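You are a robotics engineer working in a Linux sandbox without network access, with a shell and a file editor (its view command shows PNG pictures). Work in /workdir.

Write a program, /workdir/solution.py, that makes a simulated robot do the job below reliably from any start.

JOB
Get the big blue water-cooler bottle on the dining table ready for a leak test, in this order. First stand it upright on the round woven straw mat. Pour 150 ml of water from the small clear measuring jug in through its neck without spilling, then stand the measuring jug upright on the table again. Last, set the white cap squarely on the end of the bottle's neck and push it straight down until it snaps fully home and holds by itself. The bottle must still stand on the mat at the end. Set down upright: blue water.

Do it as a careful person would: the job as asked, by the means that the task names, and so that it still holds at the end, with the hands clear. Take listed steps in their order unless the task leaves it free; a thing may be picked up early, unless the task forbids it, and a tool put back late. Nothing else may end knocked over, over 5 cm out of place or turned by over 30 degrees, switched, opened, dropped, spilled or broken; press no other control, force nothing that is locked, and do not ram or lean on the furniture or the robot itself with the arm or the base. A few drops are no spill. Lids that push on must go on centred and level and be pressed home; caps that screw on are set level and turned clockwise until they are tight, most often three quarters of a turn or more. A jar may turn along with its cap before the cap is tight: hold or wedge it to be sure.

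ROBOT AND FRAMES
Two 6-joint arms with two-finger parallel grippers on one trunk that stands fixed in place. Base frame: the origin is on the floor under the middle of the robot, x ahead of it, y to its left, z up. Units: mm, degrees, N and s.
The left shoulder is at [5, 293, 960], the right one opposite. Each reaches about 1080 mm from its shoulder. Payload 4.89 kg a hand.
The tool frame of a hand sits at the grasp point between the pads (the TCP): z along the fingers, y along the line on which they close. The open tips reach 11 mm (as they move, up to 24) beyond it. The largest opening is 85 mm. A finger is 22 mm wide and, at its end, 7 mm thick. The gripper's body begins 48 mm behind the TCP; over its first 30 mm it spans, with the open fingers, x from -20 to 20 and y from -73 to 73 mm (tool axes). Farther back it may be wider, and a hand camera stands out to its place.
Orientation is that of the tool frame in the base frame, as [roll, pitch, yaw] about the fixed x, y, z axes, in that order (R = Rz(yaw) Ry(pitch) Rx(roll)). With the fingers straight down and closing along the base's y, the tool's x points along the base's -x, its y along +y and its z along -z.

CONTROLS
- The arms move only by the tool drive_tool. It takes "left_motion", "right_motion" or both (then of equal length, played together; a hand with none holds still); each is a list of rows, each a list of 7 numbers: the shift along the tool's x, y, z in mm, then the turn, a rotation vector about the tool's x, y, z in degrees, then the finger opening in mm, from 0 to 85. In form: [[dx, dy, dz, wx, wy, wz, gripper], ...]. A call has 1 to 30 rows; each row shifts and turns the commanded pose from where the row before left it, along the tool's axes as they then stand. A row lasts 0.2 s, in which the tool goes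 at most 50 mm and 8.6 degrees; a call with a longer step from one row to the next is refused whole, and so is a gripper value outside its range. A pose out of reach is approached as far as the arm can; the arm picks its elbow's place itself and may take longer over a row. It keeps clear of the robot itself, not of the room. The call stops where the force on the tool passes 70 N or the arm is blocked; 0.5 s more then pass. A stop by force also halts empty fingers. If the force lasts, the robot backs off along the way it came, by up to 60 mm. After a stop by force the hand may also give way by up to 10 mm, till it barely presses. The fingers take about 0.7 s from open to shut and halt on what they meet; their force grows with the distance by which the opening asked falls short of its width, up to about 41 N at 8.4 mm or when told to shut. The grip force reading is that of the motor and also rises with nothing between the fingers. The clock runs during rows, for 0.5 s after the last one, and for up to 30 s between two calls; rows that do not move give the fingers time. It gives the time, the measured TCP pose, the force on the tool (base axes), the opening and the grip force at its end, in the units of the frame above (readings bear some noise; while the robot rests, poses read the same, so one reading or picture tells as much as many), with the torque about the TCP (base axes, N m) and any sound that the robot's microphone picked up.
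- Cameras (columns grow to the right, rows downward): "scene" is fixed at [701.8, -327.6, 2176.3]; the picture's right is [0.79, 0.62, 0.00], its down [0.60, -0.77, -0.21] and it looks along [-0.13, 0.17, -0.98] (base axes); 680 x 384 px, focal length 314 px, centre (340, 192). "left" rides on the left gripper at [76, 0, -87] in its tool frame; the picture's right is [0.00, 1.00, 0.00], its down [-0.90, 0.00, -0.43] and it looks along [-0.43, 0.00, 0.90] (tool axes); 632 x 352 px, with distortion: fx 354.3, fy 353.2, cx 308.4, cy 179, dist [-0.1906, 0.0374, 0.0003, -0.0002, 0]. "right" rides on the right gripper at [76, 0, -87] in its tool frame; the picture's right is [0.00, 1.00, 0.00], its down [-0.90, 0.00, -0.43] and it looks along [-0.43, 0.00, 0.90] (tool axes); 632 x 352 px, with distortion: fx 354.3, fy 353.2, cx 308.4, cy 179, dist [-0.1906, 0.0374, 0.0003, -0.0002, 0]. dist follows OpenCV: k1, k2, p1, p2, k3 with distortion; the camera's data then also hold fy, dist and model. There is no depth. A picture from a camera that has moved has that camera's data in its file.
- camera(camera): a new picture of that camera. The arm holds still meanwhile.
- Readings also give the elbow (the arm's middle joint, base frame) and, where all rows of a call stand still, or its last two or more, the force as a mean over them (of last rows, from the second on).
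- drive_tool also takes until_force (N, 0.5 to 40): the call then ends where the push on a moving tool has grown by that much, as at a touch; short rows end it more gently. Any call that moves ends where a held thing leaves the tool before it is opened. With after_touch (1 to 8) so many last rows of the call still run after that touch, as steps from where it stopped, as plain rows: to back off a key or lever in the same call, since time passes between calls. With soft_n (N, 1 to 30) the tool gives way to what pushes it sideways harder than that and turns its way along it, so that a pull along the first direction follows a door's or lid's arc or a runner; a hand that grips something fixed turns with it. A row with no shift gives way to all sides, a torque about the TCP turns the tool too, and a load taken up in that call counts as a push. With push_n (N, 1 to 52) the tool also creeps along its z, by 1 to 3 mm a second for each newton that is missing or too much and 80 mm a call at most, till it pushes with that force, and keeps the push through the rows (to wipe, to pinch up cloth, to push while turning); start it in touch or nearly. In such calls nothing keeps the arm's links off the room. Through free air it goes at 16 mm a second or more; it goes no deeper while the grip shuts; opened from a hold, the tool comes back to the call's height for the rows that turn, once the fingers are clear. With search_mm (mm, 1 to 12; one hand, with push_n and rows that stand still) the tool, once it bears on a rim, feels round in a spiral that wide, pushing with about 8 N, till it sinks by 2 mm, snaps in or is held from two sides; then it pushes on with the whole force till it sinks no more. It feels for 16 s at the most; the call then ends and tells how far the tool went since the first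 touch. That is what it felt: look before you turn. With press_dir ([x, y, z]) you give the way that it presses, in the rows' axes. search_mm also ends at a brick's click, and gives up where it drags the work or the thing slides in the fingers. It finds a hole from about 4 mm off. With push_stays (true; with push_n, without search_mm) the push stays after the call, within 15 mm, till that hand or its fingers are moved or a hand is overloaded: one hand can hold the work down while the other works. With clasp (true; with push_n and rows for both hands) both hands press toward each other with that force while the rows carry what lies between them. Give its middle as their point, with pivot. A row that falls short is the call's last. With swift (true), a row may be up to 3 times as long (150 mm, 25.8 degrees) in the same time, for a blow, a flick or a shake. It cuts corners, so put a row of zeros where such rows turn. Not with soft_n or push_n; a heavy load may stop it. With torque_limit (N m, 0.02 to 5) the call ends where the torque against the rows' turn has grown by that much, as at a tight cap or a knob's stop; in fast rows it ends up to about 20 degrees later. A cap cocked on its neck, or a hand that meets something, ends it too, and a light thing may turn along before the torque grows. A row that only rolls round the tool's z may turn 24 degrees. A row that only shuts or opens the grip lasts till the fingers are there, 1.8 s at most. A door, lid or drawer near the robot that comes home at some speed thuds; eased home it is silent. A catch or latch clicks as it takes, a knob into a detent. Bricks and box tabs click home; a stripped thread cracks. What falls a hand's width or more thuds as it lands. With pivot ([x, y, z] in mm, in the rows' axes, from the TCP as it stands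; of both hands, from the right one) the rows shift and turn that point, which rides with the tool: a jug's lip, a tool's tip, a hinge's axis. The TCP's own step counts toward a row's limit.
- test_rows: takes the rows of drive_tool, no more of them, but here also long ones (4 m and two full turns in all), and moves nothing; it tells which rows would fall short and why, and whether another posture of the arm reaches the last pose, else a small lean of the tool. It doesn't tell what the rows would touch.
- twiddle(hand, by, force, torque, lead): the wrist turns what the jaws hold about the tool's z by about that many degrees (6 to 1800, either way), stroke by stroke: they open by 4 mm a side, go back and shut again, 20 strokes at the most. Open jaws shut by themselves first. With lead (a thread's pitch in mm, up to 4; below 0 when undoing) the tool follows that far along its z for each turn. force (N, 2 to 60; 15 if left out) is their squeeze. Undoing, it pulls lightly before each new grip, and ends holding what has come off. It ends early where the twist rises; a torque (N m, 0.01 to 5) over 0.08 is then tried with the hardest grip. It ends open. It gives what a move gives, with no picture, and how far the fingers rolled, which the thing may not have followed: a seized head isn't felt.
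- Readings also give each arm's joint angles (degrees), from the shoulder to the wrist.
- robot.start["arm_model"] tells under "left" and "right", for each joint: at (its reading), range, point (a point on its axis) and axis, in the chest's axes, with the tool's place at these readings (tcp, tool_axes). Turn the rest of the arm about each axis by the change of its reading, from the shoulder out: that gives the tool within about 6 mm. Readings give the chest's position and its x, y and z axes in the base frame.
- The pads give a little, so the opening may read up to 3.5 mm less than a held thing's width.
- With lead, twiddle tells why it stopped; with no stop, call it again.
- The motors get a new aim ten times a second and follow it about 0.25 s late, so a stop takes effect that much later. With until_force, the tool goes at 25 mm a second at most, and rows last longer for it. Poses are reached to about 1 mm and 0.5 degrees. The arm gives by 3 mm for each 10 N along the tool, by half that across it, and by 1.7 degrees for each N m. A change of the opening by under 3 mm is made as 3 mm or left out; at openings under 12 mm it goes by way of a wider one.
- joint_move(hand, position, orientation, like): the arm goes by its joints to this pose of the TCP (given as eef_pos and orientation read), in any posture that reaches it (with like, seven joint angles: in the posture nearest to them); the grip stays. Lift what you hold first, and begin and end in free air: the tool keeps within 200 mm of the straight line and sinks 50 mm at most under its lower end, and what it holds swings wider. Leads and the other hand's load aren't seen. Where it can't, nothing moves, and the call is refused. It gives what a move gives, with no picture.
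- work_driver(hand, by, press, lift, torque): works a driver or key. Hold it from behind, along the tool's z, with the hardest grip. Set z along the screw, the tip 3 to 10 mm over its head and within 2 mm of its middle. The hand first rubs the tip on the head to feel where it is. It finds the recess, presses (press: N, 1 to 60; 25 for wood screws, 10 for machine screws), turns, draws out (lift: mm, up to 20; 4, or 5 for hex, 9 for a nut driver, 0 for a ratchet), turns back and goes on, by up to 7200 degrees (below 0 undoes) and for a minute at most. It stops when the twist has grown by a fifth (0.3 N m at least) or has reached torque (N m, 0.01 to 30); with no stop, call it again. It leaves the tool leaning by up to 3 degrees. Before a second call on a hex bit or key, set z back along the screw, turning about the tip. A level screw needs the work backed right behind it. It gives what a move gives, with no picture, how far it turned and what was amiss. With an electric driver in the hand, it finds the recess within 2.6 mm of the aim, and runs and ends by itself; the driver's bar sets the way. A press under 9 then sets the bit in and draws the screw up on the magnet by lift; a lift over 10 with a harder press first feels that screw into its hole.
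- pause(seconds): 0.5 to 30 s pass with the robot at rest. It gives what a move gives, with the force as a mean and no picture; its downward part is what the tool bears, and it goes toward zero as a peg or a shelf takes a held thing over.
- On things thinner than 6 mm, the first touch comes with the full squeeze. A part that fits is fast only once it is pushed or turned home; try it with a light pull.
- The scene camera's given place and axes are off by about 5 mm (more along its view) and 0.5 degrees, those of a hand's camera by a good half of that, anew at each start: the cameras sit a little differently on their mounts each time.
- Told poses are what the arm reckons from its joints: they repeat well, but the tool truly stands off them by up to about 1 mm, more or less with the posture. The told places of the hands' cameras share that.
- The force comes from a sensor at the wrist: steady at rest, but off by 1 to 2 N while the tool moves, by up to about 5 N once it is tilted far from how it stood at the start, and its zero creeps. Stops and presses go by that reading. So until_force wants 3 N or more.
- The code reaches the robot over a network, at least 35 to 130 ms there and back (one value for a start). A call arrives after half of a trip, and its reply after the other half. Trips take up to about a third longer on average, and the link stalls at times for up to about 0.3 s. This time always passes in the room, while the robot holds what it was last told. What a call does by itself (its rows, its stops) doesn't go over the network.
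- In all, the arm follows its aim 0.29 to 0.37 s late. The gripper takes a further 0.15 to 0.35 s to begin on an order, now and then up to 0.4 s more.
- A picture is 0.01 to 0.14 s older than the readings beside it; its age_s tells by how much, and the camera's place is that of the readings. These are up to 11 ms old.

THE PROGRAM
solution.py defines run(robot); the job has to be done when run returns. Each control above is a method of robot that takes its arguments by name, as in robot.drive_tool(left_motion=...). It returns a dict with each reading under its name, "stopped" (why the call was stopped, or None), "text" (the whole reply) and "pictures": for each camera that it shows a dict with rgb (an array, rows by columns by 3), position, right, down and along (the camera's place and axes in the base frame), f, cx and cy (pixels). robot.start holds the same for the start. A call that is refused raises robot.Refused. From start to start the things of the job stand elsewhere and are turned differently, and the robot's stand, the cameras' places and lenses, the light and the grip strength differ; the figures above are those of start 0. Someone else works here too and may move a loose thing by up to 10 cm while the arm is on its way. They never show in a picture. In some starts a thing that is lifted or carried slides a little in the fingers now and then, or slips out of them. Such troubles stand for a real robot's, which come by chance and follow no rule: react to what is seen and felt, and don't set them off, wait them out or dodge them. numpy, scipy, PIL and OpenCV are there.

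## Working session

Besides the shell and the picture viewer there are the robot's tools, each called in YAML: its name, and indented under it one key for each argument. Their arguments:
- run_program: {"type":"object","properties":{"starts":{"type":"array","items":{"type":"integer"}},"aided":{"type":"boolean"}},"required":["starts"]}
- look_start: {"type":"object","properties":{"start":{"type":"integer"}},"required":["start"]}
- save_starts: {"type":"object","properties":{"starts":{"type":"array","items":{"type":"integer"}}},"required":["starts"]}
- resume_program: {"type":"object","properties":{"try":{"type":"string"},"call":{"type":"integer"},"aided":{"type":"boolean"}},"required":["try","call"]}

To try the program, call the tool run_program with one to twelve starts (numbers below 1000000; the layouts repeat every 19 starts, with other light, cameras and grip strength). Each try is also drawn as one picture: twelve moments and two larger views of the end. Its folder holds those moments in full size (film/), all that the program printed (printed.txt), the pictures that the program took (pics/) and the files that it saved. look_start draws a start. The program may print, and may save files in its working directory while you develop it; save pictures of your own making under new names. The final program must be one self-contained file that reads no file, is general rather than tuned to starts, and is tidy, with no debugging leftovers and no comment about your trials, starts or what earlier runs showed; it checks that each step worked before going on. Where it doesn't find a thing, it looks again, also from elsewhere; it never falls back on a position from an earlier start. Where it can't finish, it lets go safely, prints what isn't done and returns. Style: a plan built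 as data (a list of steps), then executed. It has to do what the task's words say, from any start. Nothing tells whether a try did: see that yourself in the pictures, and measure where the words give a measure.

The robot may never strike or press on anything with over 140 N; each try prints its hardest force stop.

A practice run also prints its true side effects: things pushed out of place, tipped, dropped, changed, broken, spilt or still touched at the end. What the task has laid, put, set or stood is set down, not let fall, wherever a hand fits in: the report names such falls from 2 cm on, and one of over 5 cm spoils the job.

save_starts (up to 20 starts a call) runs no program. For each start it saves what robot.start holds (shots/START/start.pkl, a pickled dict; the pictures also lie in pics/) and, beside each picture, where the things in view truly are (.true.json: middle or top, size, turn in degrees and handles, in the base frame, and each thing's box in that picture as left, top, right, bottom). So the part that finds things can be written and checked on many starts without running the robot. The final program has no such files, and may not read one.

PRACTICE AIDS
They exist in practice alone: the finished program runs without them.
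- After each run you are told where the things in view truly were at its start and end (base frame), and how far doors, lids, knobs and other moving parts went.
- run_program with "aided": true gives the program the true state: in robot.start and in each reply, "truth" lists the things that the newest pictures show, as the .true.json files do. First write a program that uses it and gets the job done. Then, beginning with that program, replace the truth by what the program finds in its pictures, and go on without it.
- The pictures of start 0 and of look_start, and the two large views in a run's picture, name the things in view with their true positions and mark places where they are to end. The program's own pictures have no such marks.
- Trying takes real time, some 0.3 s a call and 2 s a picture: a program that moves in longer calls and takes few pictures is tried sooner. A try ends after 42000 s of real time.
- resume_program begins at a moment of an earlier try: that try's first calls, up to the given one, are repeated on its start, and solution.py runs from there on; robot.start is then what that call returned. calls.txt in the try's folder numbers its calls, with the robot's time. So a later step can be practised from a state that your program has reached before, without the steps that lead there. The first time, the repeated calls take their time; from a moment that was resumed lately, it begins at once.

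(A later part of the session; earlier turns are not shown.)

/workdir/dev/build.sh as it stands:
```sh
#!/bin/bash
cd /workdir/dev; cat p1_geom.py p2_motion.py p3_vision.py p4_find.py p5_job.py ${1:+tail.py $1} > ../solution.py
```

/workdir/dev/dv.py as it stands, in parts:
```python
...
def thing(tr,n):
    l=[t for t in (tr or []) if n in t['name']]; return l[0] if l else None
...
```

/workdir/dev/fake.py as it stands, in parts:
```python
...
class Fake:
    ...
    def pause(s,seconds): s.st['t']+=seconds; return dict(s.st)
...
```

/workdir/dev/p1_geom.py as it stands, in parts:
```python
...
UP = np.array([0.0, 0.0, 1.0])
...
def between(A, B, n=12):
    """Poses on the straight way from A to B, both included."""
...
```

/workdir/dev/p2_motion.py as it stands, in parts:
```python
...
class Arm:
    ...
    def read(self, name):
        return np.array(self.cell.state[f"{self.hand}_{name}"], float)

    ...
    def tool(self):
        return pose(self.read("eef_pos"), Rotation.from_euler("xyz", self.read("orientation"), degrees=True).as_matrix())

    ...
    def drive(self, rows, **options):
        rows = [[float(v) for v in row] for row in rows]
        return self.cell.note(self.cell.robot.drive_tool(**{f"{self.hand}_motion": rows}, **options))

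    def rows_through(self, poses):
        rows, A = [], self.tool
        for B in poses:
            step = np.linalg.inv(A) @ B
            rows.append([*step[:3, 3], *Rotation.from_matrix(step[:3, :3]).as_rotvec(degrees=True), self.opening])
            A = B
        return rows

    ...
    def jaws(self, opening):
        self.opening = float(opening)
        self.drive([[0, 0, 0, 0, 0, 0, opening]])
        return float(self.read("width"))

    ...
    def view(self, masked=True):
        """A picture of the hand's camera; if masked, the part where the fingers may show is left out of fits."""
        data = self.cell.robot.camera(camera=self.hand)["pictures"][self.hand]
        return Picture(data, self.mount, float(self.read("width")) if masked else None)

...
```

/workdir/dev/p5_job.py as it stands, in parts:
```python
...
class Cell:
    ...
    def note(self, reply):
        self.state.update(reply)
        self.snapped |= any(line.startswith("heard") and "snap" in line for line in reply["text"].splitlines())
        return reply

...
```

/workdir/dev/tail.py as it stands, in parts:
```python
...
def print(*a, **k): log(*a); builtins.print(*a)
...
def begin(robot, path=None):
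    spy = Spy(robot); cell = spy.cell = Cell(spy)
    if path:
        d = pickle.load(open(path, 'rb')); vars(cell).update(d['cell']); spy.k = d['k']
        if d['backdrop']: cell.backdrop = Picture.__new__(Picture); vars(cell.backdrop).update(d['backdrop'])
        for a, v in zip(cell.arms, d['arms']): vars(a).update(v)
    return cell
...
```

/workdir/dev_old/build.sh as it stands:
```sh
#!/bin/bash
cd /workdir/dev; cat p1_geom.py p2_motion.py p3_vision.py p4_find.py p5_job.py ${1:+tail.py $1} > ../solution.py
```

```bash
cd /workdir; sed -n 1010,1490p solution.py
```

```text
    arm.grasp("bottle", pose(cell.place["bottle"]))
    unladen = arm.read("ft_force")[2]
    arm.shift(UP * CARRY_HEIGHT, 45)
    for _ in range(7):
        arm.check_hold()
        if unladen - arm.read("ft_force")[2] < 3:
            raise Trouble("the bottle does not hang in the fingers")
        cell.see(cell.left.view(), "mat")
        if gap(cell.place["mat"], planned) > 30:
            raise Trouble("the mat is not where it was", make_room)
        if gap(arm.tool[:3, 3], cell.place["mat"]) < 6:
            put_bottle(cell, TABLE + MAT_HEIGHT)
            cell.see(cell.left.view(), "mat")
            return
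        arm.creep([pose(cell.place["mat"] + UP * (NECK_GRIP_HEIGHT + CARRY_HEIGHT), path[-1, :3, :3])], 5.0)
    raise Trouble("something is in the bottle's way", make_room)


def put_bottle(cell, height=TABLE):
    arm = cell.right
    arm.set_down(height)
    cell.place["bottle"] = at(arm.held[:3, 3], height)
    arm.release(110)


def off_mat(cell):
    return gap(cell.place["bottle"], cell.place["mat"]) > ON_MAT


def gauge_neck(cell):
    """Measure the neck from two sides with the left camera; the bottle must stand upright on the mat."""
    cell.right.park(cell.posts())
    arm, foot = cell.left, at(cell.place["bottle"], TABLE + MAT_HEIGHT)
    along = bearing(foot - arm.kin.base)
    pictures, tools = [], []
    for yaw in (along - 80, along):
        path = arm.best(views_of(foot + UP * (BOTTLE_HEIGHT - 20), yaw, [18], 225, 24, (True, False)), cell.posts())
        if path is None:
            raise Trouble("the neck cannot be seen from two sides")
        arm.travel(path[0], cell.posts())
        pictures.append(arm.view())
        tools.append(arm.tool)
    foot = find_neck(pictures, foot)
    if foot is None:
        arm.shunned += tools
        cell.survey("bottle")
        raise Trouble("the neck is not seen over the mat")
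    cell.place["bottle"] = foot
    if off_mat(cell):
        raise Trouble("the bottle does not stand on the middle of the mat")


def watch_neck(cell):
    """Choose the heading of the pour, and put the right camera where it sees that from the side."""
    arm, foot = cell.right, cell.place["bottle"]
    toward = bearing(cell.left.kin.base - foot)

    def merit(off):
        sweep = np.array([tipped(cell.neck, toward + off, tilt) for tilt in (50, 65, 88)])
        rates = [cell.left.rate(sweep @ jug_grip(side), cell.posts(), 10.0, opening=5, alone=True) for side in (-1, 1)]
        return min(rates) - abs(off) / 150

    cell.pour_yaw = toward + max(range(-30, 31, 10), key=merit)
    middle = cell.neck + UP * 45 - heading(cell.pour_yaw) * 25
    path = arm.best([view for flip, lift in ((False, -35), (True, 35))
                     for view in views_of(middle + UP * lift, cell.pour_yaw - 90, [14], 320, 18, (flip,))], cell.posts())
    if path is None:
        raise Trouble("the right hand cannot watch the neck")
    arm.mount = np.zeros(6)
    arm.travel(path[0], cell.posts())
    picture = arm.view()
    offset = neck_offset(picture, foot)
    if offset is None or np.abs(offset / [14, 14, 2.5]).max() > 1:
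        arm.shun()
        raise Trouble("the neck is not where it was measured")
    arm.mount[:3] = -picture.axes @ (picture.axes[0] * offset[0] + UP * offset[1])
    cell.lookout, cell.backdrop = path[0], picture


def side_view(cell):
    """The right camera's picture from beside the neck."""
    arm = cell.right
    if np.linalg.norm((arm.tool - cell.lookout)[:3, 3]) > 10:
        arm.travel(cell.lookout, cell.posts())
    return arm.view()


def neck_view(cell):
    """A side view, which must show the neck where it was measured."""
    picture = side_view(cell)
    offset = neck_offset(picture, cell.place["bottle"])
    if offset is None or np.abs(offset[:2]).max() > 2.0:
        raise Trouble("the neck is not where it was measured", gauge_neck)
    return picture


# ---------------------------------------------------------------- the jug

PINCH_RADIUS, PINCH_HEIGHT = 42.5, 107.0


def jug_frame(foot, lip):
    """A standing jug's frame: x points to the part of the rim that serves as its lip."""
    return pose(foot, turn(UP, lip))


def jug_grip(side, lean=0.0):
    """The tool's pose in that frame: fingers down astride the wall opposite the lip, the camera to one side."""
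    return pose([-PINCH_RADIUS, 0, PINCH_HEIGHT], turn([1, 0, 0], lean) @ aim(90 * side, 90))


def jug_grasps(foot, handle, toward=None):
    """Paths down to the wall beside the handle and up again, best with the lip toward a heading."""
    grasps = []
    for off, side, lean in itertools.product((-110, -80, -50, 50, 80, 110), (-1, 1), (0, -18, 18)):
        lip = handle + 180 + off
        tool = jug_frame(foot, lip) @ jug_grip(side, lean)
        penalty = abs(lean) / 50 + abs(off) / 500 + (0 if toward is None else abs(wrap(lip - toward)) / 500)
        grasps.append((np.array([backed(tool, 70), tool, moved(tool, UP * 130)]), penalty))
    return grasps


def look_into_jug(cell):
    arm = cell.left
    arm.opening = 85.0
    return cell.home_in(arm, "jug", lambda: views_of(cell.place["jug"] + UP * JUG_HEIGHT, 0, (90, 84), 250),
                        cell.see_jug)[0]


def gauge_water(cell):
    """Measure the water in the standing jug, from above and at a slant."""
    arm = cell.left
    above = look_into_jug(cell)
    path = None if cell.water is None else arm.best(
        views_of(cell.water + UP * 15, cell.handle + 90, (45, 55, 65), 215), cell.posts())
    if path is None:
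        arm.shun()
        raise Trouble("the water in the jug cannot be seen from two sides")
    arm.travel(path[0], cell.posts())
    water, share = fit([(picture, "teal", water_outline) for picture in (above, arm.view())], cell.water, 30, (9, 4, 2))
    if share < 0.55:
        arm.shun()
        raise Trouble("the views of the water do not agree")
    cell.volume = volume_under(water[2] - TABLE)
    if cell.rest is None and cell.volume < POUR_ML:
        raise Trouble("there is too little water in the jug")


def take_jug(cell):
    """Pinch the jug's wall: held so, it cannot swing in the fingers as it would on its handle."""
    arm, stood = cell.left, cell.place["jug"]
    path = cell.reach_for(arm, "jug", lambda: jug_grasps(cell.place["jug"], cell.handle, cell.pour_yaw))
    if gap(cell.place["jug"], stood) > 15:
        arm.shun()
        raise Trouble("the jug is not where its handle was seen")
    arm.feel_along(path[:2])
    cell.lip = bearing(cell.place["jug"] - arm.tool[:3, 3])
    arm.grasp("jug", jug_frame(cell.place["jug"], cell.lip))
    arm.shift(UP * 130, 110)
    arm.check_hold()


def put_jug(cell):
    """Stand the jug upright at its place, turned much as it was."""
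    arm, posts = cell.left, cell.posts()
    if arm.held[2, 2] < 0.95:
        passed = np.linalg.norm((cell.way_in - arm.tool)[:, :3, 3], axis=1).argmin()
        arm.follow(cell.way_in[passed::-1], 220, 38)
    stands = [(jug_frame(cell.place["jug"], cell.lip + off) @ np.linalg.inv(arm.grip), abs(off) / 200)
              for off in range(-180, 180, 15)]
    path = arm.best([(np.array([moved(tool, UP * 130), tool]), penalty) for tool, penalty in stands], posts, floor=TABLE - 70)
    if path is None:
        raise Trouble("the jug's place is out of reach")
    arm.travel(path[0], posts, 220, 40)
    arm.check_hold()
    arm.set_down(TABLE)
    cell.handle += bearing(arm.held[:3, 0]) - cell.lip
    arm.release(70)


# ---------------------------------------------------------------- pouring

LIP = np.array([RIM_RADIUS, 0, JUG_HEIGHT])
# A flow (ml/s) that neither dribbles nor spreads wider than the neck, and the water's height over the lip at it.
FLOW, HEAD = 34.0, 5.5
# The lip's place short of the neck's middle, and the gap between the jug's wall and the neck's rim.
LIP_SHORT, WALL_GAP = 5.0, 4.0
# A shortfall (ml) that is surely more than the error of measuring.
SHORTFALL = 22.0


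def volume_under(level):
    """Millilitres in the upright jug, filled to this height above its foot."""
    return math.pi * (bore(level) ** 3 - bore(JUG_FLOOR) ** 3) / BORE_TAPER / 3000


def tilt_for(volume, head):
    """The tilt at which so much water stands this high above the jug's lip."""
    tilts = np.radians(np.arange(100, 20, -0.5))[:, None]
    slices = np.linspace(JUG_FLOOR, JUG_HEIGHT, 243)
    edge = bore(JUG_HEIGHT) + ((slices - JUG_HEIGHT) * np.cos(tilts) - head) / np.sin(tilts)
    u = np.clip(edge / bore(slices), -1, 1)
    wet = bore(slices) ** 2 * (np.arccos(u) - u * np.sqrt(1 - u * u))
    return np.interp(volume, wet.mean(1) * (JUG_HEIGHT - JUG_FLOOR) / 1000, np.degrees(tilts[:, 0]))


def tipped(neck, yaw, tilt):
    """The jug's pose with its lip just over the neck and its wall clear of the neck's rim."""
    over = WALL_GAP + (NECK_RADIUS - LIP_SHORT) / math.tan(math.radians(np.clip(tilt + 2, 40, 90)))
    R = turn(UP, yaw) @ turn([0, 1, 0], tilt)
    return pose(neck + UP * over - heading(yaw) * LIP_SHORT - R @ LIP, R)


def pouring(cell, tilt, shift=(0, 0, 0)):
    """The left tool's pose for that."""
    return moved(tipped(cell.neck, cell.pour_yaw, tilt), shift) @ np.linalg.inv(cell.left.grip)


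def water_owed(cell):
    return cell.rest is None or cell.volume - cell.rest > SHORTFALL


def way_to_neck(cell):
    """From upright beside the bottle, up and over to its neck, tilting well short of pouring."""
    ready, ways = min(tilt_for(cell.volume, 0) - 9, 58), []

    def beside(share, off, out, up):
        return pouring(cell, ready * share, heading(cell.pour_yaw - off) * out + UP * up)

    for start, off in itertools.product(((90, 190, 70), (70, 230, 0), (45, 290, -130), (35, 310, -210)), (90, 60, 38)):
        way = [beside(0, *start), beside(0.7, off, 170, 40), beside(1, max(off, 70), 85, 24), beside(1, 0, 0, 22)]
        ways.append((np.concatenate([between(a, b, 3)[:-1] for a, b in zip(way, way[1:])] + [way[-1:]]), (90 - off) / 500))
    return cell.left.best(ways, cell.posts(), enough=14.0)


def bring_jug(cell):
    """Bring the jug's lip over the neck, and see from the side how the jug now sits in the fingers."""
    arm = cell.left
    way = way_to_neck(cell)
    if way is None:
        raise Trouble("there is no way to the neck with the jug")
    cell.way_in = way
    arm.travel(way[0], cell.posts(), 150, 30)
    neck_view(cell)
    arm.follow(way[1:], 120, 18)
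    arm.check_hold()
    picture, jug = neck_view(cell), arm.held
    picture.rgb -= cell.backdrop.rgb * np.median((picture.rgb + 5) / (cell.backdrop.rgb + 5))
    slip = find_motion(picture, None, jug_outline(jug, picture.eye), arm.tool[:3, 3], jug[:3, [0, 2, 1]].T, (6, 17, 4))
    if slip is None:
        cell.right.shun()
        raise Trouble("the jug is not seen over the neck", watch_neck)
    slid = apply(slip @ jug, LIP) - apply(jug, LIP)
    if np.linalg.norm(slid) > 13:
        raise Trouble("the jug has slid far in the fingers")
    arm.grip = np.linalg.inv(arm.tool) @ moved(jug, slid)


def pour(cell):
    """Tip the jug about its lip in one steady sweep, up to the tilt that leaves the right rest in it."""
    arm = cell.left
    brink = tilt_for(cell.volume, 0) - 4
    arm.line(pouring(cell, brink), 40, 10)
    arm.check_hold()
    if cell.rest is None:
        cell.rest = cell.volume - POUR_ML
    rows = min(round((cell.volume - cell.rest) / FLOW / 0.2), 24)
    steady = tilt_for(np.linspace(cell.volume, cell.rest, rows + 1), HEAD)
    tilts = [*np.linspace(brink, steady[0], 4)[1:-1], *steady, steady[-1] - 8, steady[-1] - 16]
    stopped = arm.drive(arm.rows_through([pouring(cell, tilt) for tilt in tilts]))["stopped"]
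    if stopped:
        raise Trouble(f"the pour was stopped: {stopped}")


def check_amount(cell):
    """The jug must stand on the table again, with as much less water in it as was to be poured."""
    gauge_water(cell)
    print(f"About {POUR_ML + cell.rest - cell.volume:.0f} ml have been poured.")
    if water_owed(cell):
        raise Trouble("too little was poured", take_jug)


# ---------------------------------------------------------------- the cap

CAP_GRIP_HEIGHT = 24.0
# How far the cap slides down over the neck; how far shut fingers reach beyond the TCP, and their width.
CAP_DEPTH, FINGERTIPS, FINGER_WIDTH = 28.0, 24.0, 22.0
# How readily the arm gives along the tool's axes; a push that allows for it has no sideways part.
GIVE = (0.5, 0.5, 1.0)


def cap_grasps(foot):
    tools = [(pose(foot + UP * CAP_GRIP_HEIGHT, aim(yaw, down)), abs(yaw) / 300 + (down - 45) / 150)
             for yaw in range(-105, 106, 15) for down in (45, 58)]
    return [(np.array([backed(tool, 65), tool, moved(tool, UP * 90)]), penalty) for tool, penalty in tools]


def take_cap(cell):
    arm = cell.left
    path = cell.reach_for(arm, "cap", lambda: cap_grasps(cell.place["cap"]))
    arm.feel_along(path[:2])
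    arm.grasp("cap", pose(at(arm.tool[:3, 3], TABLE), turn(UP, bearing(arm.tool[:3, 2]))))
    arm.shift(UP * 90, 150)
    arm.check_hold()


def cap_held_at(cell, foot, yaw):
    """The left tool's pose that holds the cap level with its foot at this point."""
    return pose(foot, turn(UP, yaw)) @ np.linalg.inv(cell.left.grip)


def put_cap(cell):
    arm = cell.left
    tools = [cap_held_at(cell, cell.place["cap"], yaw) for yaw in range(-105, 106, 15)]
    path = arm.best([(np.array([moved(tool, UP * 90), tool, backed(tool, 65)]), 0) for tool in tools], cell.posts(),
                    load=NO_LOAD, opening=OPENINGS["cap"], floor=GRASP_FLOOR)
    if path is None:
        raise Trouble("the cap's place is out of reach")
    arm.travel(path[0], cell.posts())
    arm.set_down(TABLE)
    arm.release(65)


def bring_cap(cell):
    """Hold the cap level above the neck."""
    arm = cell.left
    tools = [cap_held_at(cell, cell.neck, yaw) for yaw in range(-105, 46, 15)]
    path = arm.best([(np.array([moved(tool, UP * 40), moved(tool, -UP * CAP_DEPTH)]), 0) for tool in tools],
                    cell.posts(bottle=cell.place["bottle"] - UP * 60), load=NO_LOAD, opening=2 * CAP_RADIUS)
    if path is None:
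        raise Trouble("the neck is out of reach with the cap")
    arm.travel(path[0], cell.posts())
    arm.check_hold()


def sight_cap(cell):
    """See how the cap sits in the fingers: from the side, and along that line of sight with the hand's own camera."""
    arm = cell.left
    side, own, width = neck_view(cell), arm.view(masked=False), arm.read("width")
    cap = arm.held
    slip = find_motion(side, "pale", cap_outline(squeezed(cap, width), side.eye), arm.tool[:3, 3],
                       (side.axes[0], UP, cap[:3, 1]), (9, 14, 12))
    if slip is None:
        cell.right.shun()
        raise Trouble("the cap is not seen over the neck", watch_neck)
    cap = slip @ cap
    rim = ring(UP * CAP_HEIGHT, CAP_RADIUS, 120)
    far_rim = apply(squeezed(cap, width), rim[rim[:, 0, 0] > 10])
    slip = find_motion(own, "pale", far_rim, cap[:3, 3], (cap[:3, 1], cap[:3, 0], UP), (5, 10, 0.5))
    if slip is not None:
        sight = np.cross(UP, side.axes[0])
        cap = moved(cap, sight * ((slip @ cap - cap)[:3, 3] @ sight))
    arm.grip = np.linalg.inv(arm.tool) @ cap


def cap_is_on(cell):
    """Whether the side view shows the cap level and right down on the neck of the upright bottle."""
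    picture, foot = side_view(cell), cell.neck - UP * CAP_DEPTH
    motion = find_motion(picture, "pale", cap_outline(pose(foot), picture.eye), foot,
                         (picture.axes[0], UP, np.cross(UP, picture.axes[0])), (9, 14, 9))
    if motion is None:
        return False
    seen = apply(motion, foot)
    return gap(seen, foot) < 9 and abs(seen[2] - foot[2]) < 4.5 and motion[2, 2] > 0.996


def seat_cap(cell):
    """Lower the cap over the neck, feeling round if it bears on the rim, and let go of it."""
    arm = cell.left

    def down():
        return arm.held[2, 3] < cell.neck[2] - CAP_DEPTH + 6

    for aside in ([0, 0, 0], [0, 2.5, 0], [0, -2.5, 0], [2.5, 0, 0]):
        sight_cap(cell)
        arm.line(cap_held_at(cell, cell.neck + UP * 5 + aside, bearing(arm.held[:3, 0])), 80)
        for force in (4.0, 6.0):
            if not down():
                arm.touch_down(CAP_DEPTH + 8, force, 3.0)
        if not down():
            arm.push_down(6, 2, search_mm=7)
        arm.check_hold()
        if down():
            arm.release(60)
            return
        arm.shift(UP * (cell.neck[2] + 40 - arm.held[2, 3]), 60)
    raise Trouble("the cap does not go over the neck", gauge_neck)


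def press_cap(cell):
    """Push the seated cap straight down with the shut fingertips until it is heard to snap home."""
    arm = cell.left
    if not cap_is_on(cell):
        raise Trouble("the cap does not sit squarely on the neck")
    top, choices = cell.neck + UP * (CAP_HEIGHT - CAP_DEPTH), []
    for yaw, down in itertools.product(range(-105, 46, 15), (90, 65, 55, 45)):
        R = aim(yaw, down)
        tool = pose(top - R @ [0 if down == 90 else -FINGER_WIDTH / 2, 0, FINGERTIPS], R)
        choices.append((np.array([moved(tool, UP * 40), tool]), (90 - down) / 100))
    path = arm.best(choices, cell.posts(bottle=None), opening=0)
    if path is None:
        raise Trouble("the cap cannot be pushed from above")
    arm.travel(path[0], cell.posts())
    arm.opening = 0.0
    arm.line(moved(path[1], UP * 10), 100)
    met = arm.touch_down(18, 4.0, 3.0)
    for force, rows in ((32, 6), (52, 12)):
        if met and not cell.snapped:
            arm.push_down(force, rows, GIVE)
    arm.follow([path[0], moved(path[0], heading(bearing(arm.kin.base - top)) * 130)], 150)
    if not cell.snapped:
        raise Trouble("the cap was not heard to snap")


def check_result(cell):
    if not cap_is_on(cell):
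        raise Trouble("the cap is not seen home on the upright bottle")


# ---------------------------------------------------------------- the plan

Step = collections.namedtuple("Step", "aim action retry_from wanted", defaults=[lambda cell: True])

PLAN = [
    Step("find the things", find_things, find_things),
    Step("true the left camera", true_camera, true_camera),
    Step("make room for the bottle", make_room, make_room),
    Step("stand the bottle on the mat", place_bottle, place_bottle, off_mat),
    Step("check the bottle on the mat", gauge_neck, place_bottle),
    Step("set a camera beside the neck", watch_neck, gauge_neck),
    Step("measure the water in the jug", gauge_water, gauge_water, water_owed),
    Step("take the jug", take_jug, gauge_water, water_owed),
    Step("bring the jug to the neck", bring_jug, gauge_water, water_owed),
    Step("pour 150 ml into the bottle", pour, gauge_water, water_owed),
    Step("stand the jug on the table", put_jug, check_amount, lambda cell: cell.left.holds == "jug"),
    Step("check the amount poured", check_amount, check_amount),
    Step("take the cap", take_cap, take_cap),
    Step("bring the cap to the neck", bring_cap, take_cap),
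    Step("set the cap on the neck", seat_cap, take_cap),
    Step("press the cap home", press_cap, press_cap),
    Step("check the capped bottle", check_result, press_cap),
]
ATTEMPTS = 5
PUT_DOWN = {"bottle": put_bottle, "jug": put_jug, "cap": put_cap}


def let_go(cell):
    """Put down what the hands hold, or open them and draw back where they have lost it; tell whether they are free."""
    for arm, _ in itertools.product(cell.arms, range(3)):
        try:
            if arm.holds and arm.holding():
                PUT_DOWN[arm.holds](cell)
            elif arm.holds:
                if arm.held[2, 3] < TABLE + 200:
                    cell.place[arm.holds] = at(arm.held[:3, 3], TABLE)
                arm.release(110 if arm.holds == "bottle" else 70)
        except (Trouble, cell.robot.Refused) as trouble:
            print(f"Trouble in letting go: {trouble}.")
    return not any(arm.holds for arm in cell.arms)


def run(robot):
    cell, actions = Cell(robot), [step.action for step in PLAN]
    setbacks, index = collections.Counter(), 0
    while index < len(PLAN):
        step = PLAN[index]
        try:
            if step.wanted(cell):
                step.action(cell)
            index += 1
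        except (Trouble, robot.Refused) as trouble:
            print(f"Could not {step.aim}: {trouble}.")
            setbacks[step.aim] += 1
            if not let_go(cell) or setbacks[step.aim] == ATTEMPTS:
                print("Not done: " + "; ".join(later.aim for later in PLAN[index:]) + ".")
                return
            index = actions.index(getattr(trouble, "back_to", None) or step.retry_from)
    print("The bottle stands on the mat, filled and capped.")
```

```bash
cd /workdir/dev; ./build.sh e14.py; python -c "
print([(n, n%19) for n in range(114,134)])"
```

```text
[(114, 0), (115, 1), (116, 2), (117, 3), (118, 4), (119, 5), (120, 6), (121, 7), (122, 8), (123, 9), (124, 10), (125, 11), (126, 12), (127, 13), (128, 14), (129, 15), (130, 16), (131, 17), (132, 18), (133, 0)]
```

run_program:
  starts: [114,115,117,118,119,120,122,127,128,130,131,132]
  aided: true

```text
start 114: the program ran to its end; ended at 197 s after 78 calls; force stops 0; side effects: none; picture: runs/024_start114/film.png
truly, at the start (base frame, mm): five-gallon water jug middle [666.0, -368.0, 994.0], turned -11.0 degrees; woven place mat middle [595.0, 107.0, 757.0], turned -166.0 degrees; measuring jug middle [739.0, 502.0, 818.0], turned 59.0 degrees; dining table top [650.0, 50.0, 755.0], turned 90.0 degrees
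truly, at the end (base frame, mm): five-gallon water jug middle [605.0, 104.0, 998.0], turned -11.0 degrees; woven place mat middle [595.0, 107.0, 757.0], turned -166.0 degrees; measuring jug middle [742.0, 502.0, 818.0], turned 63.0 degrees; dining table top [650.0, 50.0, 755.0], turned 90.0 degrees; water jug cap middle [605.0, 104.0, 1224.0], turned 91.0 degrees
About 152 ml have been poured.
The bottle stands on the mat, filled and capped.

start 115: the program ran to its end; ended at 227 s after 90 calls; force stops 0; side effects: none; picture: runs/024_start115/film.png
truly, at the start (base frame, mm): five-gallon water jug middle [624.0, -378.0, 994.0], turned -91.0 degrees; woven place mat middle [543.0, 124.0, 757.0], turned 121.0 degrees; measuring jug middle [713.0, 481.0, 818.0], turned 114.0 degrees; dining table top [650.0, 0.0, 755.0], turned 90.0 degrees
truly, at the end (base frame, mm): five-gallon water jug middle [542.0, 128.0, 998.0], turned -91.0 degrees; woven place mat middle [543.0, 124.0, 757.0], turned 121.0 degrees; measuring jug middle [715.0, 482.0, 818.0], turned 118.0 degrees; dining table top [650.0, 0.0, 755.0], turned 90.0 degrees; water jug cap middle [542.0, 128.0, 1224.0], turned 91.0 degrees
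About 151 ml have been poured.
The bottle stands on the mat, filled and capped.

start 117: the program ran to its end; ended at 232 s after 91 calls; force stops 0; side effects: none; picture: runs/024_start117/film.png
truly, at the start (base frame, mm): five-gallon water jug middle [664.0, -179.0, 994.0], turned -104.0 degrees; woven place mat middle [641.0, 235.0, 757.0], turned 76.0 degrees; measuring jug middle [535.0, 507.0, 818.0], turned -118.0 degrees; dining table top [650.0, 50.0, 755.0], turned 90.0 degrees
truly, at the end (base frame, mm): five-gallon water jug middle [638.0, 235.0, 998.0], turned -103.0 degrees; woven place mat middle [641.0, 235.0, 757.0], turned 76.0 degrees; measuring jug middle [536.0, 505.0, 818.0], turned -122.0 degrees; dining table top [650.0, 50.0, 755.0], turned 90.0 degrees; water jug cap middle [638.0, 235.0, 1224.0], turned 101.0 degrees
About 149 ml have been poured.
The bottle stands on the mat, filled and capped.

start 118: the program ran to its end; ended at 218 s after 90 calls; force stops 0; side effects: none; picture: runs/024_start118/film.png
truly, at the start (base frame, mm): five-gallon water jug middle [544.0, -150.0, 994.0], turned 172.0 degrees; woven place mat middle [575.0, 194.0, 757.0], turned -23.0 degrees; measuring jug middle [487.0, 460.0, 818.0], turned -137.0 degrees; dining table top [650.0, 50.0, 755.0], turned 90.0 degrees
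truly, at the end (base frame, mm): five-gallon water jug middle [574.0, 202.0, 998.0], turned 172.0 degrees; woven place mat middle [575.0, 194.0, 757.0], turned -23.0 degrees; measuring jug middle [491.0, 459.0, 818.0], turned -139.0 degrees; dining table top [650.0, 50.0, 755.0], turned 90.0 degrees; water jug cap middle [574.0, 202.0, 1224.0], turned 57.0 degrees
About 150 ml have been poured.
The bottle stands on the mat, filled and capped.

start 119: the program ran to its end; ended at 280 s after 116 calls; force stops 0; side effects: none; picture: runs/024_start119/film.png
truly, at the start (base frame, mm): five-gallon water jug middle [657.0, -197.0, 994.0], turned -18.0 degrees; woven place mat middle [559.0, 181.0, 757.0], turned -142.0 degrees; measuring jug middle [735.0, 410.0, 818.0], turned -5.0 degrees; dining table top [650.0, 50.0, 755.0], turned 90.0 degrees
truly, at the end (base frame, mm): five-gallon water jug middle [558.0, 184.0, 998.0], turned -18.0 degrees; woven place mat middle [559.0, 181.0, 757.0], turned -142.0 degrees; measuring jug middle [745.0, 428.0, 818.0], turned -14.0 degrees; dining table top [650.0, 50.0, 755.0], turned 90.0 degrees; water jug cap middle [558.0, 184.0, 1224.0], turned -46.0 degrees
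Could not stand the bottle on the mat: the bottle does not hang in the fingers.
Could not take the jug: the left arm was stopped: stopped in row 8 (left hand): the held thing left the tool; the commanded pose is now the measured one.
About 150 ml have been poured.
The bottle stands on the mat, filled and capped.

start 120: the program ran to its end; ended at 232 s after 96 calls; force stops 0; side effects: none; picture: runs/024_start120/film.png
truly, at the start (base frame, mm): five-gallon water jug middle [568.0, -312.0, 994.0], turned 94.0 degrees; woven place mat middle [766.0, 38.0, 757.0], turned -27.0 degrees; measuring jug middle [535.0, 363.0, 818.0], turned 128.0 degrees; dining table top [650.0, 100.0, 755.0], turned 90.0 degrees
truly, at the end (base frame, mm): five-gallon water jug middle [765.0, 43.0, 998.0], turned 95.0 degrees; woven place mat middle [766.0, 38.0, 757.0], turned -27.0 degrees; measuring jug middle [538.0, 363.0, 818.0], turned 133.0 degrees; dining table top [650.0, 100.0, 755.0], turned 90.0 degrees; water jug cap middle [765.0, 43.0, 1224.0], turned 86.0 degrees
About 151 ml have been poured.
Could not take the cap: the left arm was stopped: stopped in row 9 (left hand): the held thing left the tool; the commanded pose is now the measured one.
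Could not take the cap: the left arm was stopped: stopped in row 6 (left hand): the held thing left the tool; the commanded pose is now the measured one.
The bottle stands on the mat, filled and capped.

start 122: the program ran to its end; ended at 232 s after 89 calls; force stops 0; side effects: none; picture: runs/024_start122/film.png
truly, at the start (base frame, mm): five-gallon water jug middle [701.0, -328.0, 994.0], turned 4.0 degrees; woven place mat middle [572.0, 167.0, 757.0], turned 36.0 degrees; measuring jug middle [474.0, 538.0, 818.0], turned 99.0 degrees; dining table top [650.0, 0.0, 755.0], turned 90.0 degrees
truly, at the end (base frame, mm): five-gallon water jug middle [566.0, 165.0, 998.0], turned 5.0 degrees; woven place mat middle [572.0, 167.0, 757.0], turned 36.0 degrees; measuring jug middle [478.0, 536.0, 818.0], turned 101.0 degrees; dining table top [650.0, 0.0, 755.0], turned 90.0 degrees; water jug cap middle [566.0, 165.0, 1224.0], turned 74.0 degrees
About 152 ml have been poured.
The bottle stands on the mat, filled and capped.

start 127: the program ran to its end; ended at 188 s after 82 calls; force stops 0; side effects: none; picture: runs/024_start127/film.png
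truly, at the start (base frame, mm): five-gallon water jug middle [678.0, -230.0, 994.0], turned -154.0 degrees; woven place mat middle [542.0, 144.0, 757.0], turned -24.0 degrees; measuring jug middle [774.0, 430.0, 818.0], turned -167.0 degrees; dining table top [650.0, 50.0, 755.0], turned 90.0 degrees
truly, at the end (base frame, mm): five-gallon water jug middle [678.0, -230.0, 994.0], turned -154.0 degrees; woven place mat middle [542.0, 144.0, 757.0], turned -24.0 degrees; measuring jug middle [774.0, 430.0, 818.0], turned -167.0 degrees; dining table top [650.0, 50.0, 755.0], turned 90.0 degrees; water jug cap middle [833.0, 186.0, 771.0], turned 98.0 degrees; white napkin middle [1048.0, 350.0, 756.0], its own corners [[1191.0, 180.0, 757.0], [1216.0, 482.0, 756.0], [913.0, 512.0, 758.0], [893.0, 214.0, 755.0]], 100% lying open
Could not make room for the bottle: the left arm was stopped: stopped in row 9 (left hand): the held thing left the tool; the commanded pose is now the measured one.
Could not make room for the bottle: the left arm was stopped: stopped in row 7 (left hand): the held thing left the tool; the commanded pose is now the measured one.
Could not make room for the bottle: the left arm was stopped: stopped in row 7 (left hand): the held thing left the tool; the commanded pose is now the measured one.
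Could not make room for the bottle: the left arm was stopped: stopped in row 6 (left hand): the held thing left the tool; the commanded pose is now the measured one.
Could not make room for the bottle: the left arm was stopped: stopped in row 6 (left hand): the held thing left the tool; the commanded pose is now the measured one.
Not done: make room for the bottle; stand the bottle on the mat; check the bottle on the mat; set a camera beside the neck; measure the water in the jug; take the jug; bring the jug to the neck; pour 150 ml into the bottle; stand the jug on the table; check the amount poured; take the cap; bring the cap to the neck; set the cap on the neck; press the cap home; check the capped bottle.

start 128: the program ran to its end; ended at 227 s after 88 calls; force stops 0; side effects: none; picture: runs/024_start128/film.png
truly, at the start (base frame, mm): five-gallon water jug middle [581.0, -278.0, 994.0], turned 119.0 degrees; woven place mat middle [553.0, 145.0, 757.0], turned 112.0 degrees; measuring jug middle [788.0, 480.0, 818.0], turned 166.0 degrees; dining table top [650.0, 50.0, 755.0], turned 90.0 degrees
truly, at the end (base frame, mm): five-gallon water jug middle [555.0, 142.0, 998.0], turned 119.0 degrees; woven place mat middle [553.0, 145.0, 757.0], turned 112.0 degrees; measuring jug middle [789.0, 476.0, 818.0], turned 167.0 degrees; dining table top [650.0, 50.0, 755.0], turned 90.0 degrees; water jug cap middle [555.0, 142.0, 1224.0], turned 59.0 degrees
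About 150 ml have been poured.
The bottle stands on the mat, filled and capped.

start 130: the program ran to its end; ended at 229 s after 89 calls; force stops 0; side effects: none; picture: runs/024_start130/film.png
truly, at the start (base frame, mm): five-gallon water jug middle [658.0, -212.0, 994.0], turned 131.0 degrees; woven place mat middle [589.0, 256.0, 757.0], turned -115.0 degrees; measuring jug middle [853.0, 454.0, 818.0], turned 39.0 degrees; dining table top [700.0, 50.0, 755.0], turned 90.0 degrees
truly, at the end (base frame, mm): five-gallon water jug middle [587.0, 259.0, 998.0], turned 132.0 degrees; woven place mat middle [589.0, 256.0, 757.0], turned -115.0 degrees; measuring jug middle [857.0, 454.0, 818.0], turned 42.0 degrees; dining table top [700.0, 50.0, 755.0], turned 90.0 degrees; water jug cap middle [587.0, 259.0, 1224.0], turned 59.0 degrees
About 149 ml have been poured.
The bottle stands on the mat, filled and capped.

start 131: the program ran to its end; ended at 221 s after 90 calls; force stops 0; side effects: none; picture: runs/024_start131/film.png
truly, at the start (base frame, mm): five-gallon water jug middle [598.0, -221.0, 994.0], turned -41.0 degrees; woven place mat middle [544.0, 194.0, 757.0], turned 154.0 degrees; measuring jug middle [593.0, 479.0, 818.0], turned -14.0 degrees; dining table top [650.0, 50.0, 755.0], turned 90.0 degrees
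truly, at the end (base frame, mm): five-gallon water jug middle [541.0, 191.0, 998.0], turned -42.0 degrees; woven place mat middle [544.0, 194.0, 757.0], turned 154.0 degrees; measuring jug middle [594.0, 476.0, 818.0], turned -10.0 degrees; dining table top [650.0, 50.0, 755.0], turned 90.0 degrees; water jug cap middle [541.0, 191.0, 1224.0], turned 103.0 degrees
About 151 ml have been poured.
The bottle stands on the mat, filled and capped.

start 132: the program ran to its end; ended at 225 s after 90 calls; force stops 0; side effects: none; picture: runs/024_start132/film.png
truly, at the start (base frame, mm): five-gallon water jug middle [640.0, -108.0, 994.0], turned 9.0 degrees; woven place mat middle [596.0, 287.0, 757.0], turned 13.0 degrees; measuring jug middle [568.0, 529.0, 818.0], turned -34.0 degrees; dining table top [700.0, 50.0, 755.0], turned 90.0 degrees
truly, at the end (base frame, mm): five-gallon water jug middle [600.0, 282.0, 998.0], turned 9.0 degrees; woven place mat middle [596.0, 287.0, 757.0], turned 13.0 degrees; measuring jug middle [568.0, 530.0, 818.0], turned -35.0 degrees; dining table top [700.0, 50.0, 755.0], turned 90.0 degrees; water jug cap middle [600.0, 282.0, 1224.0], turned 76.0 degrees
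About 153 ml have been poured.
The bottle stands on the mat, filled and capped.
```

```bash
cd /workdir/runs; cut -c1-330 024_start127/log.txt | head -70; echo; cat 024_start127/calls.txt | cut -c1-200 | sed -n 1,80p
```

```text
find_things call 1 t 0.0 wall 2 {'bottle': [0.2, 6.0], 'mat': [1.6, 8.4], 'jug': [2.2, 9.2]}
true_camera call 8 t 20.9 wall 39 {'bottle': [0.2, 6.0], 'mat': [1.6, 8.4], 'cap': [-1.1, -0.9], 'jug': [2.2, 9.2]}
    mount [ 3.1  1.7  7.9 -0.2 -0.5  1.6]
       51.4 ['stopped in row 9 (left hand): the held thing left the tool; the commanded pose is now the measured one']
Could not make room for the bottle: the left arm was stopped: stopped in row 9 (left hand): the held thing left the tool; the commanded pose is now the measured one.
       88.1 ['stopped in row 1 (left hand): the held thing left the tool; the commanded pose is now the measured one']
       90.0 ['stopped in row 7 (left hand): the held thing left the tool; the commanded pose is now the measured one']
Could not make room for the bottle: the left arm was stopped: stopped in row 7 (left hand): the held thing left the tool; the commanded pose is now the measured one.
       120.3 ['stopped in row 1 (left hand): the held thing left the tool; the commanded pose is now the measured one']
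       122.1 ['stopped in row 7 (left hand): the held thing left the tool; the commanded pose is now the measured one']
Could not make room for the bottle: the left arm was stopped: stopped in row 7 (left hand): the held thing left the tool; the commanded pose is now the measured one.
       150.7 ['stopped in row 1 (left hand): the held thing left the tool; the commanded pose is now the measured one']
       152.4 ['stopped in row 6 (left hand): the held thing left the tool; the commanded pose is now the measured one']
Could not make room for the bottle: the left arm was stopped: stopped in row 6 (left hand): the held thing left the tool; the commanded pose is now the measured one.
       183.1 ['stopped in row 6 (left hand): the held thing left the tool; the commanded pose is now the measured one']
Could not make room for the bottle: the left arm was stopped: stopped in row 6 (left hand): the held thing left the tool; the commanded pose is now the measured one.
Not done: make room for the bottle; stand the bottle on the mat; check the bottle on the mat; set a camera beside the neck; measure the water in the jug; take the jug; bring the jug to the neck; pour 150 ml into the bottle; stand the jug on the table; check the amount poured; take the cap; bring the cap to the neck; set the cap 

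1 0.1 s camera
2 6.5 s drive_tool
3 6.5 s camera
4 10.2 s drive_tool
5 10.2 s camera
6 15.7 s drive_tool
7 20.9 s drive_tool
8 20.9 s camera
9 24.6 s drive_tool
10 24.7 s camera
11 28.7 s drive_tool
12 28.8 s camera
13 32.9 s drive_tool
14 32.9 s camera
15 38.4 s drive_tool
16 43.1 s drive_tool
17 43.1 s camera
18 47.0 s drive_tool
19 49.3 s drive_tool
20 51.4 s drive_tool
21 52.9 s pause
22 54.3 s drive_tool
23 56.4 s drive_tool
24 59.4 s drive_tool
25 59.4 s camera
26 63.1 s drive_tool
27 63.1 s camera
28 69.4 s drive_tool
29 69.5 s camera
30 74.9 s drive_tool
31 79.6 s drive_tool
32 79.6 s camera
33 82.0 s drive_tool
34 82.0 s camera
35 85.9 s drive_tool
36 88.1 s drive_tool
37 90.0 s drive_tool
38 91.5 s pause
39 93.0 s drive_tool
40 95.2 s drive_tool
41 98.3 s drive_tool
42 98.4 s camera
43 102.0 s drive_tool
44 102.1 s camera
45 108.4 s drive_tool
46 108.4 s camera
47 114.2 s drive_tool
48 114.2 s camera
49 118.2 s drive_tool
50 120.3 s drive_tool
51 122.1 s drive_tool
52 123.7 s pause
53 125.0 s drive_tool
54 127.1 s drive_tool
55 130.1 s drive_tool
56 130.1 s camera
57 134.2 s drive_tool
58 134.2 s camera
59 138.3 s drive_tool
60 138.4 s camera
61 144.1 s drive_tool
62 144.2 s camera
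63 148.6 s drive_tool
64 150.7 s drive_tool
65 152.4 s drive_tool
66 154.0 s pause
67 155.3 s drive_tool
68 157.4 s drive_tool
69 160.6 s drive_tool
70 160.6 s camera
71 164.7 s drive_tool
72 164.8 s camera
73 168.9 s drive_tool
74 168.9 s camera
75 174.7 s drive_tool
76 174.8 s camera
77 178.8 s drive_tool
78 181.3 s drive_tool
79 183.1 s drive_tool
80 184.6 s pause
```

View /workdir/runs/024_start127/film.png

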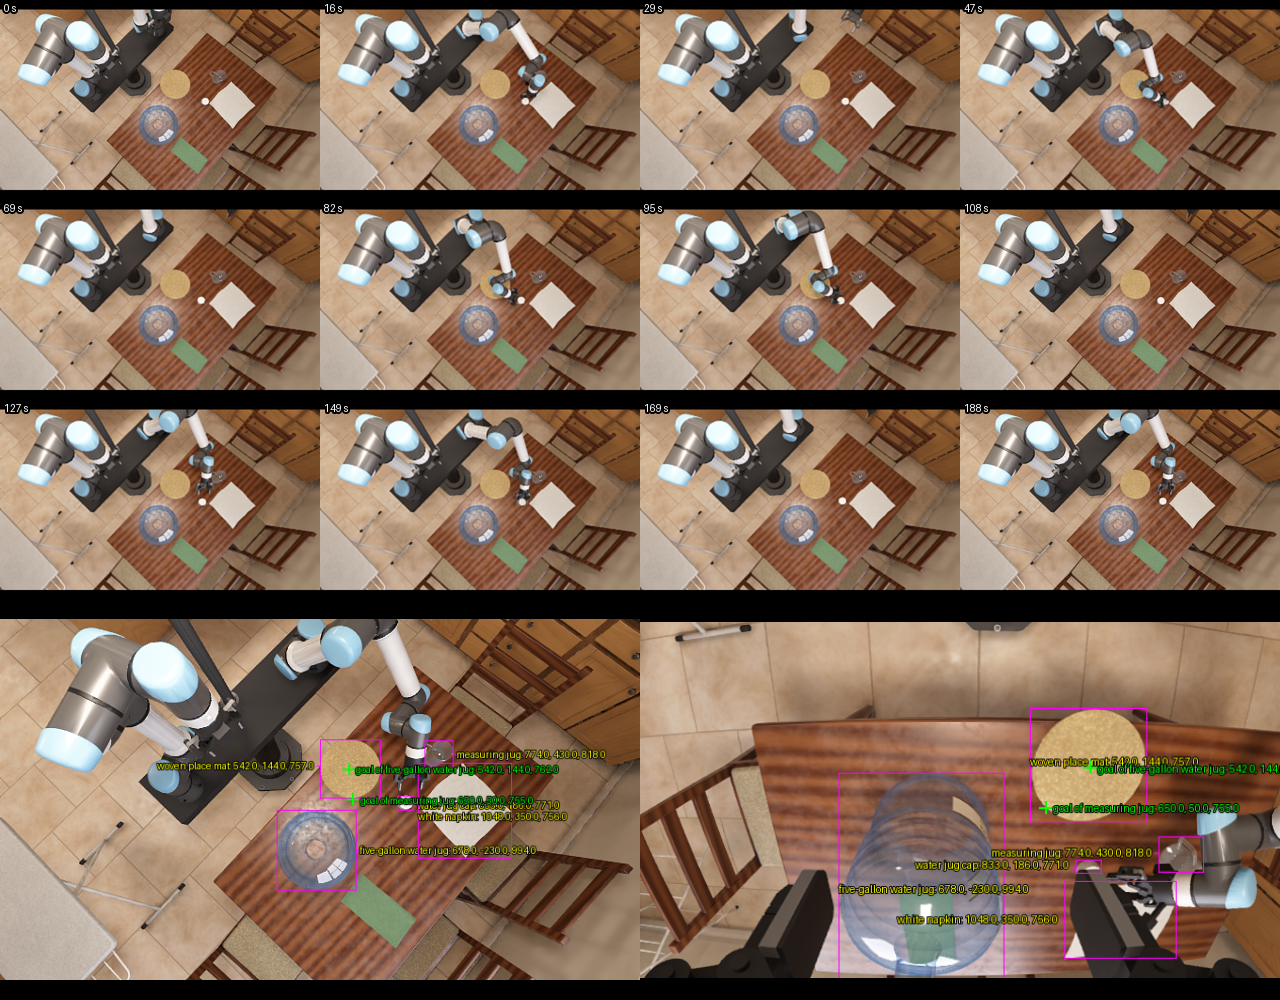

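```bash
cd /workdir/runs; grep -c "left the tool" 0{19,22,24}_start*/log.txt | grep -v ":0"; grep -n "left the tool" 024_start120/log.txt 024_start119/log.txt | cut -c1-140; cd ../dev; cat > e17.py <<'EOF'
def run(robot):
    cell = begin(robot); arm = cell.left
    def sh(tag, r=None):
        print(tag, 't', cell.state['t'], arm.read('eef_pos'), arm.read('orientation'), 'F', arm.read('ft_force'), 'w', arm.read('width'), 'g', arm.read('grip_force'), r and r['stopped'])
    def cap():
        arm.view(); t = thing(cell.robot.truth, ' cap'); print('   cap', t and (t['centre'], t['tilt'], t.get('size')))
    sh('start'); cap()
    arm.opening = 55.0
    sh('shut', arm.drive([[0, 0, 0, 0, 0, 0, 55]])); cap()
    for i in range(2): sh('pause', cell.note(cell.robot.pause(seconds=0.5)))
    up = arm.tool[:3, :3].T @ UP
    for i in range(6):
        sh('up', arm.drive([[*(up * 3), 0, 0, 0, 55]] * 2)); 
        if i % 2: cap()
EOF
./build.sh e17.py
```

```text
022_start29/log.txt:2
022_start32/log.txt:2
022_start33/log.txt:3
024_start119/log.txt:2
024_start120/log.txt:6
024_start127/log.txt:13
024_start120/log.txt:20:       165.0 ['stopped in row 1 (left hand): the held thing left the tool; the commanded pose is now the measured on
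024_start120/log.txt:21:       167.9 ['stopped in row 9 (left hand): the held thing left the tool; the commanded pose is now the measured on
024_start120/log.txt:22:Could not take the cap: the left arm was stopped: stopped in row 9 (left hand): the held thing left the tool; the co
024_start120/log.txt:23:       184.5 ['stopped in row 1 (left hand): the held thing left the tool; the commanded pose is now the measured on
024_start120/log.txt:24:       186.1 ['stopped in row 6 (left hand): the held thing left the tool; the commanded pose is now the measured on
024_start120/log.txt:25:Could not take the cap: the left arm was stopped: stopped in row 6 (left hand): the held thing left the tool; the co
024_start119/log.txt:15:       178.4 ['stopped in row 8 (left hand): the held thing left the tool; the commanded pose is now the measured on
024_start119/log.txt:16:Could not take the jug: the left arm was stopped: stopped in row 8 (left hand): the held thing left the tool; the cogrep: 019_start*/log.txt: No such file or directory
```

resume_program:
  try: "024_start127"
  call: 18
  aided: true

```text
start 127: the program ran to its end; ended at 61 s after 14 calls; force stops 0; side effects: none; picture: runs/025_start127/film.png
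truly, at the start (base frame, mm): five-gallon water jug middle [678.0, -230.0, 994.0], turned -154.0 degrees; woven place mat middle [542.0, 144.0, 757.0], turned -24.0 degrees; measuring jug middle [774.0, 430.0, 818.0], turned -167.0 degrees; dining table top [650.0, 50.0, 755.0], turned 90.0 degrees
truly, at the end (base frame, mm): five-gallon water jug middle [678.0, -230.0, 994.0], turned -154.0 degrees; woven place mat middle [542.0, 144.0, 757.0], turned -24.0 degrees; measuring jug middle [774.0, 430.0, 818.0], turned -167.0 degrees; dining table top [650.0, 50.0, 755.0], turned 90.0 degrees; water jug cap middle [852.0, 202.0, 771.0], turned 89.0 degrees; white napkin middle [1048.0, 350.0, 756.0], its own corners [[1191.0, 180.0, 757.0], [1216.0, 482.0, 756.0], [913.0, 512.0, 758.0], [893.0, 214.0, 755.0]], 100% lying open
start t 47.0 [849.  199.  779.2] [-180.   -44.7   30. ] F [1.  1.4 4.4] w 80.5 g 0.0 None
   cap ([850.0, 200.0, 771.0], 0, [62.0, 62.0, 32.0])
shut t 49.3 [848.6 198.8 779. ] [-179.9  -44.7   30. ] F [1.1 1.5 3.3] w 58.1 g 12.7 None
   cap ([851.0, 200.0, 771.0], 0, [62.0, 62.0, 32.0])
pause t 50.4 [848.6 198.7 779.2] [-179.9  -44.7   30. ] F [0.9 1.5 3.6] w 53.2 g 24.5 None
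pause t 51.4 [848.5 198.7 779.1] [-179.9  -44.7   30. ] F [0.8 1.4 3.4] w 57.2 g 13.9 None
up t 53.2 [848.5 198.4 785.6] [-179.9  -44.8   30. ] F [0.8 1.5 3.8] w 57.5 g 14.0 None
up t 55.0 [848.7 198.9 791.4] [179.9 -44.7  30.1] F [1.3 2.1 3.2] w 59.1 g 12.2 stopped in row 2 (left hand): the held thing left the tool; the commanded pose is now the measured one
   cap ([850.0, 200.0, 771.0], 0, [62.0, 62.0, 32.0])
up t 56.8 [848.8 198.6 797.3] [-180.   -44.7   30.1] F [1.  2.2 3.6] w 58.3 g 3.0 stopped in row 2 (left hand): the held thing left the tool; the commanded pose is now the measured one
up t 58.4 [848.6 198.7 803.5] [179.9 -44.8  30.1] F [0.8 2.1 3.5] w 57.2 g 5.9 stopped in row 2 (left hand): the held thing left the tool; the commanded pose is now the measured one
   cap ([852.0, 201.0, 771.0], 0, [62.0, 62.0, 32.0])
up t 60.2 [848.7 198.6 809.5] [-180.   -44.8   30.1] F [1.  2.2 4. ] w 54.8 g 0.1 stopped in row 2 (left hand): the held thing left the tool; the commanded pose is now the measured one
up t 61.3 [848.5 198.6 815.6] [-180.   -44.8   30.1] F [1.3 1.4 3.6] w 54.8 g 0.0 None
   cap ([852.0, 202.0, 771.0], 0, [62.0, 62.0, 32.0])
```

```bash
cd /workdir/dev; cat > e17.py <<'EOF'
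def run(robot):
    cell = begin(robot); arm = cell.left
    def cap():
        arm.view(); t = thing(cell.robot.truth, ' cap'); return t and (t['centre'], t['tilt'], t.get('size'))
    home = arm.tool
    for o in (60, 58.5, 57, 55, 53, 50, 45, 0):
        arm.opening = float(o)
        r = arm.drive([[0, 0, 0, 0, 0, 0, o]])
        ws = [(float(arm.read('width')), float(arm.read('grip_force')))]
        for i in range(6):
            cell.note(cell.robot.pause(seconds=0.5)); ws.append((float(arm.read('width')), float(arm.read('grip_force'))))
        up = arm.tool[:3, :3].T @ UP
        r2 = arm.drive([[*(up * 3), 0, 0, 0, o]] * 5)
        print(o, ws, r['stopped'] and 'LEFT1', r2['stopped'] and 'LEFT2', 'tool z', arm.read('eef_pos')[2], cap())
        arm.drive(arm.rows_through(between(arm.tool, home, 4)[1:]))
        arm.jaws(80)
EOF
./build.sh e17.py
```

```text
(no output)
```

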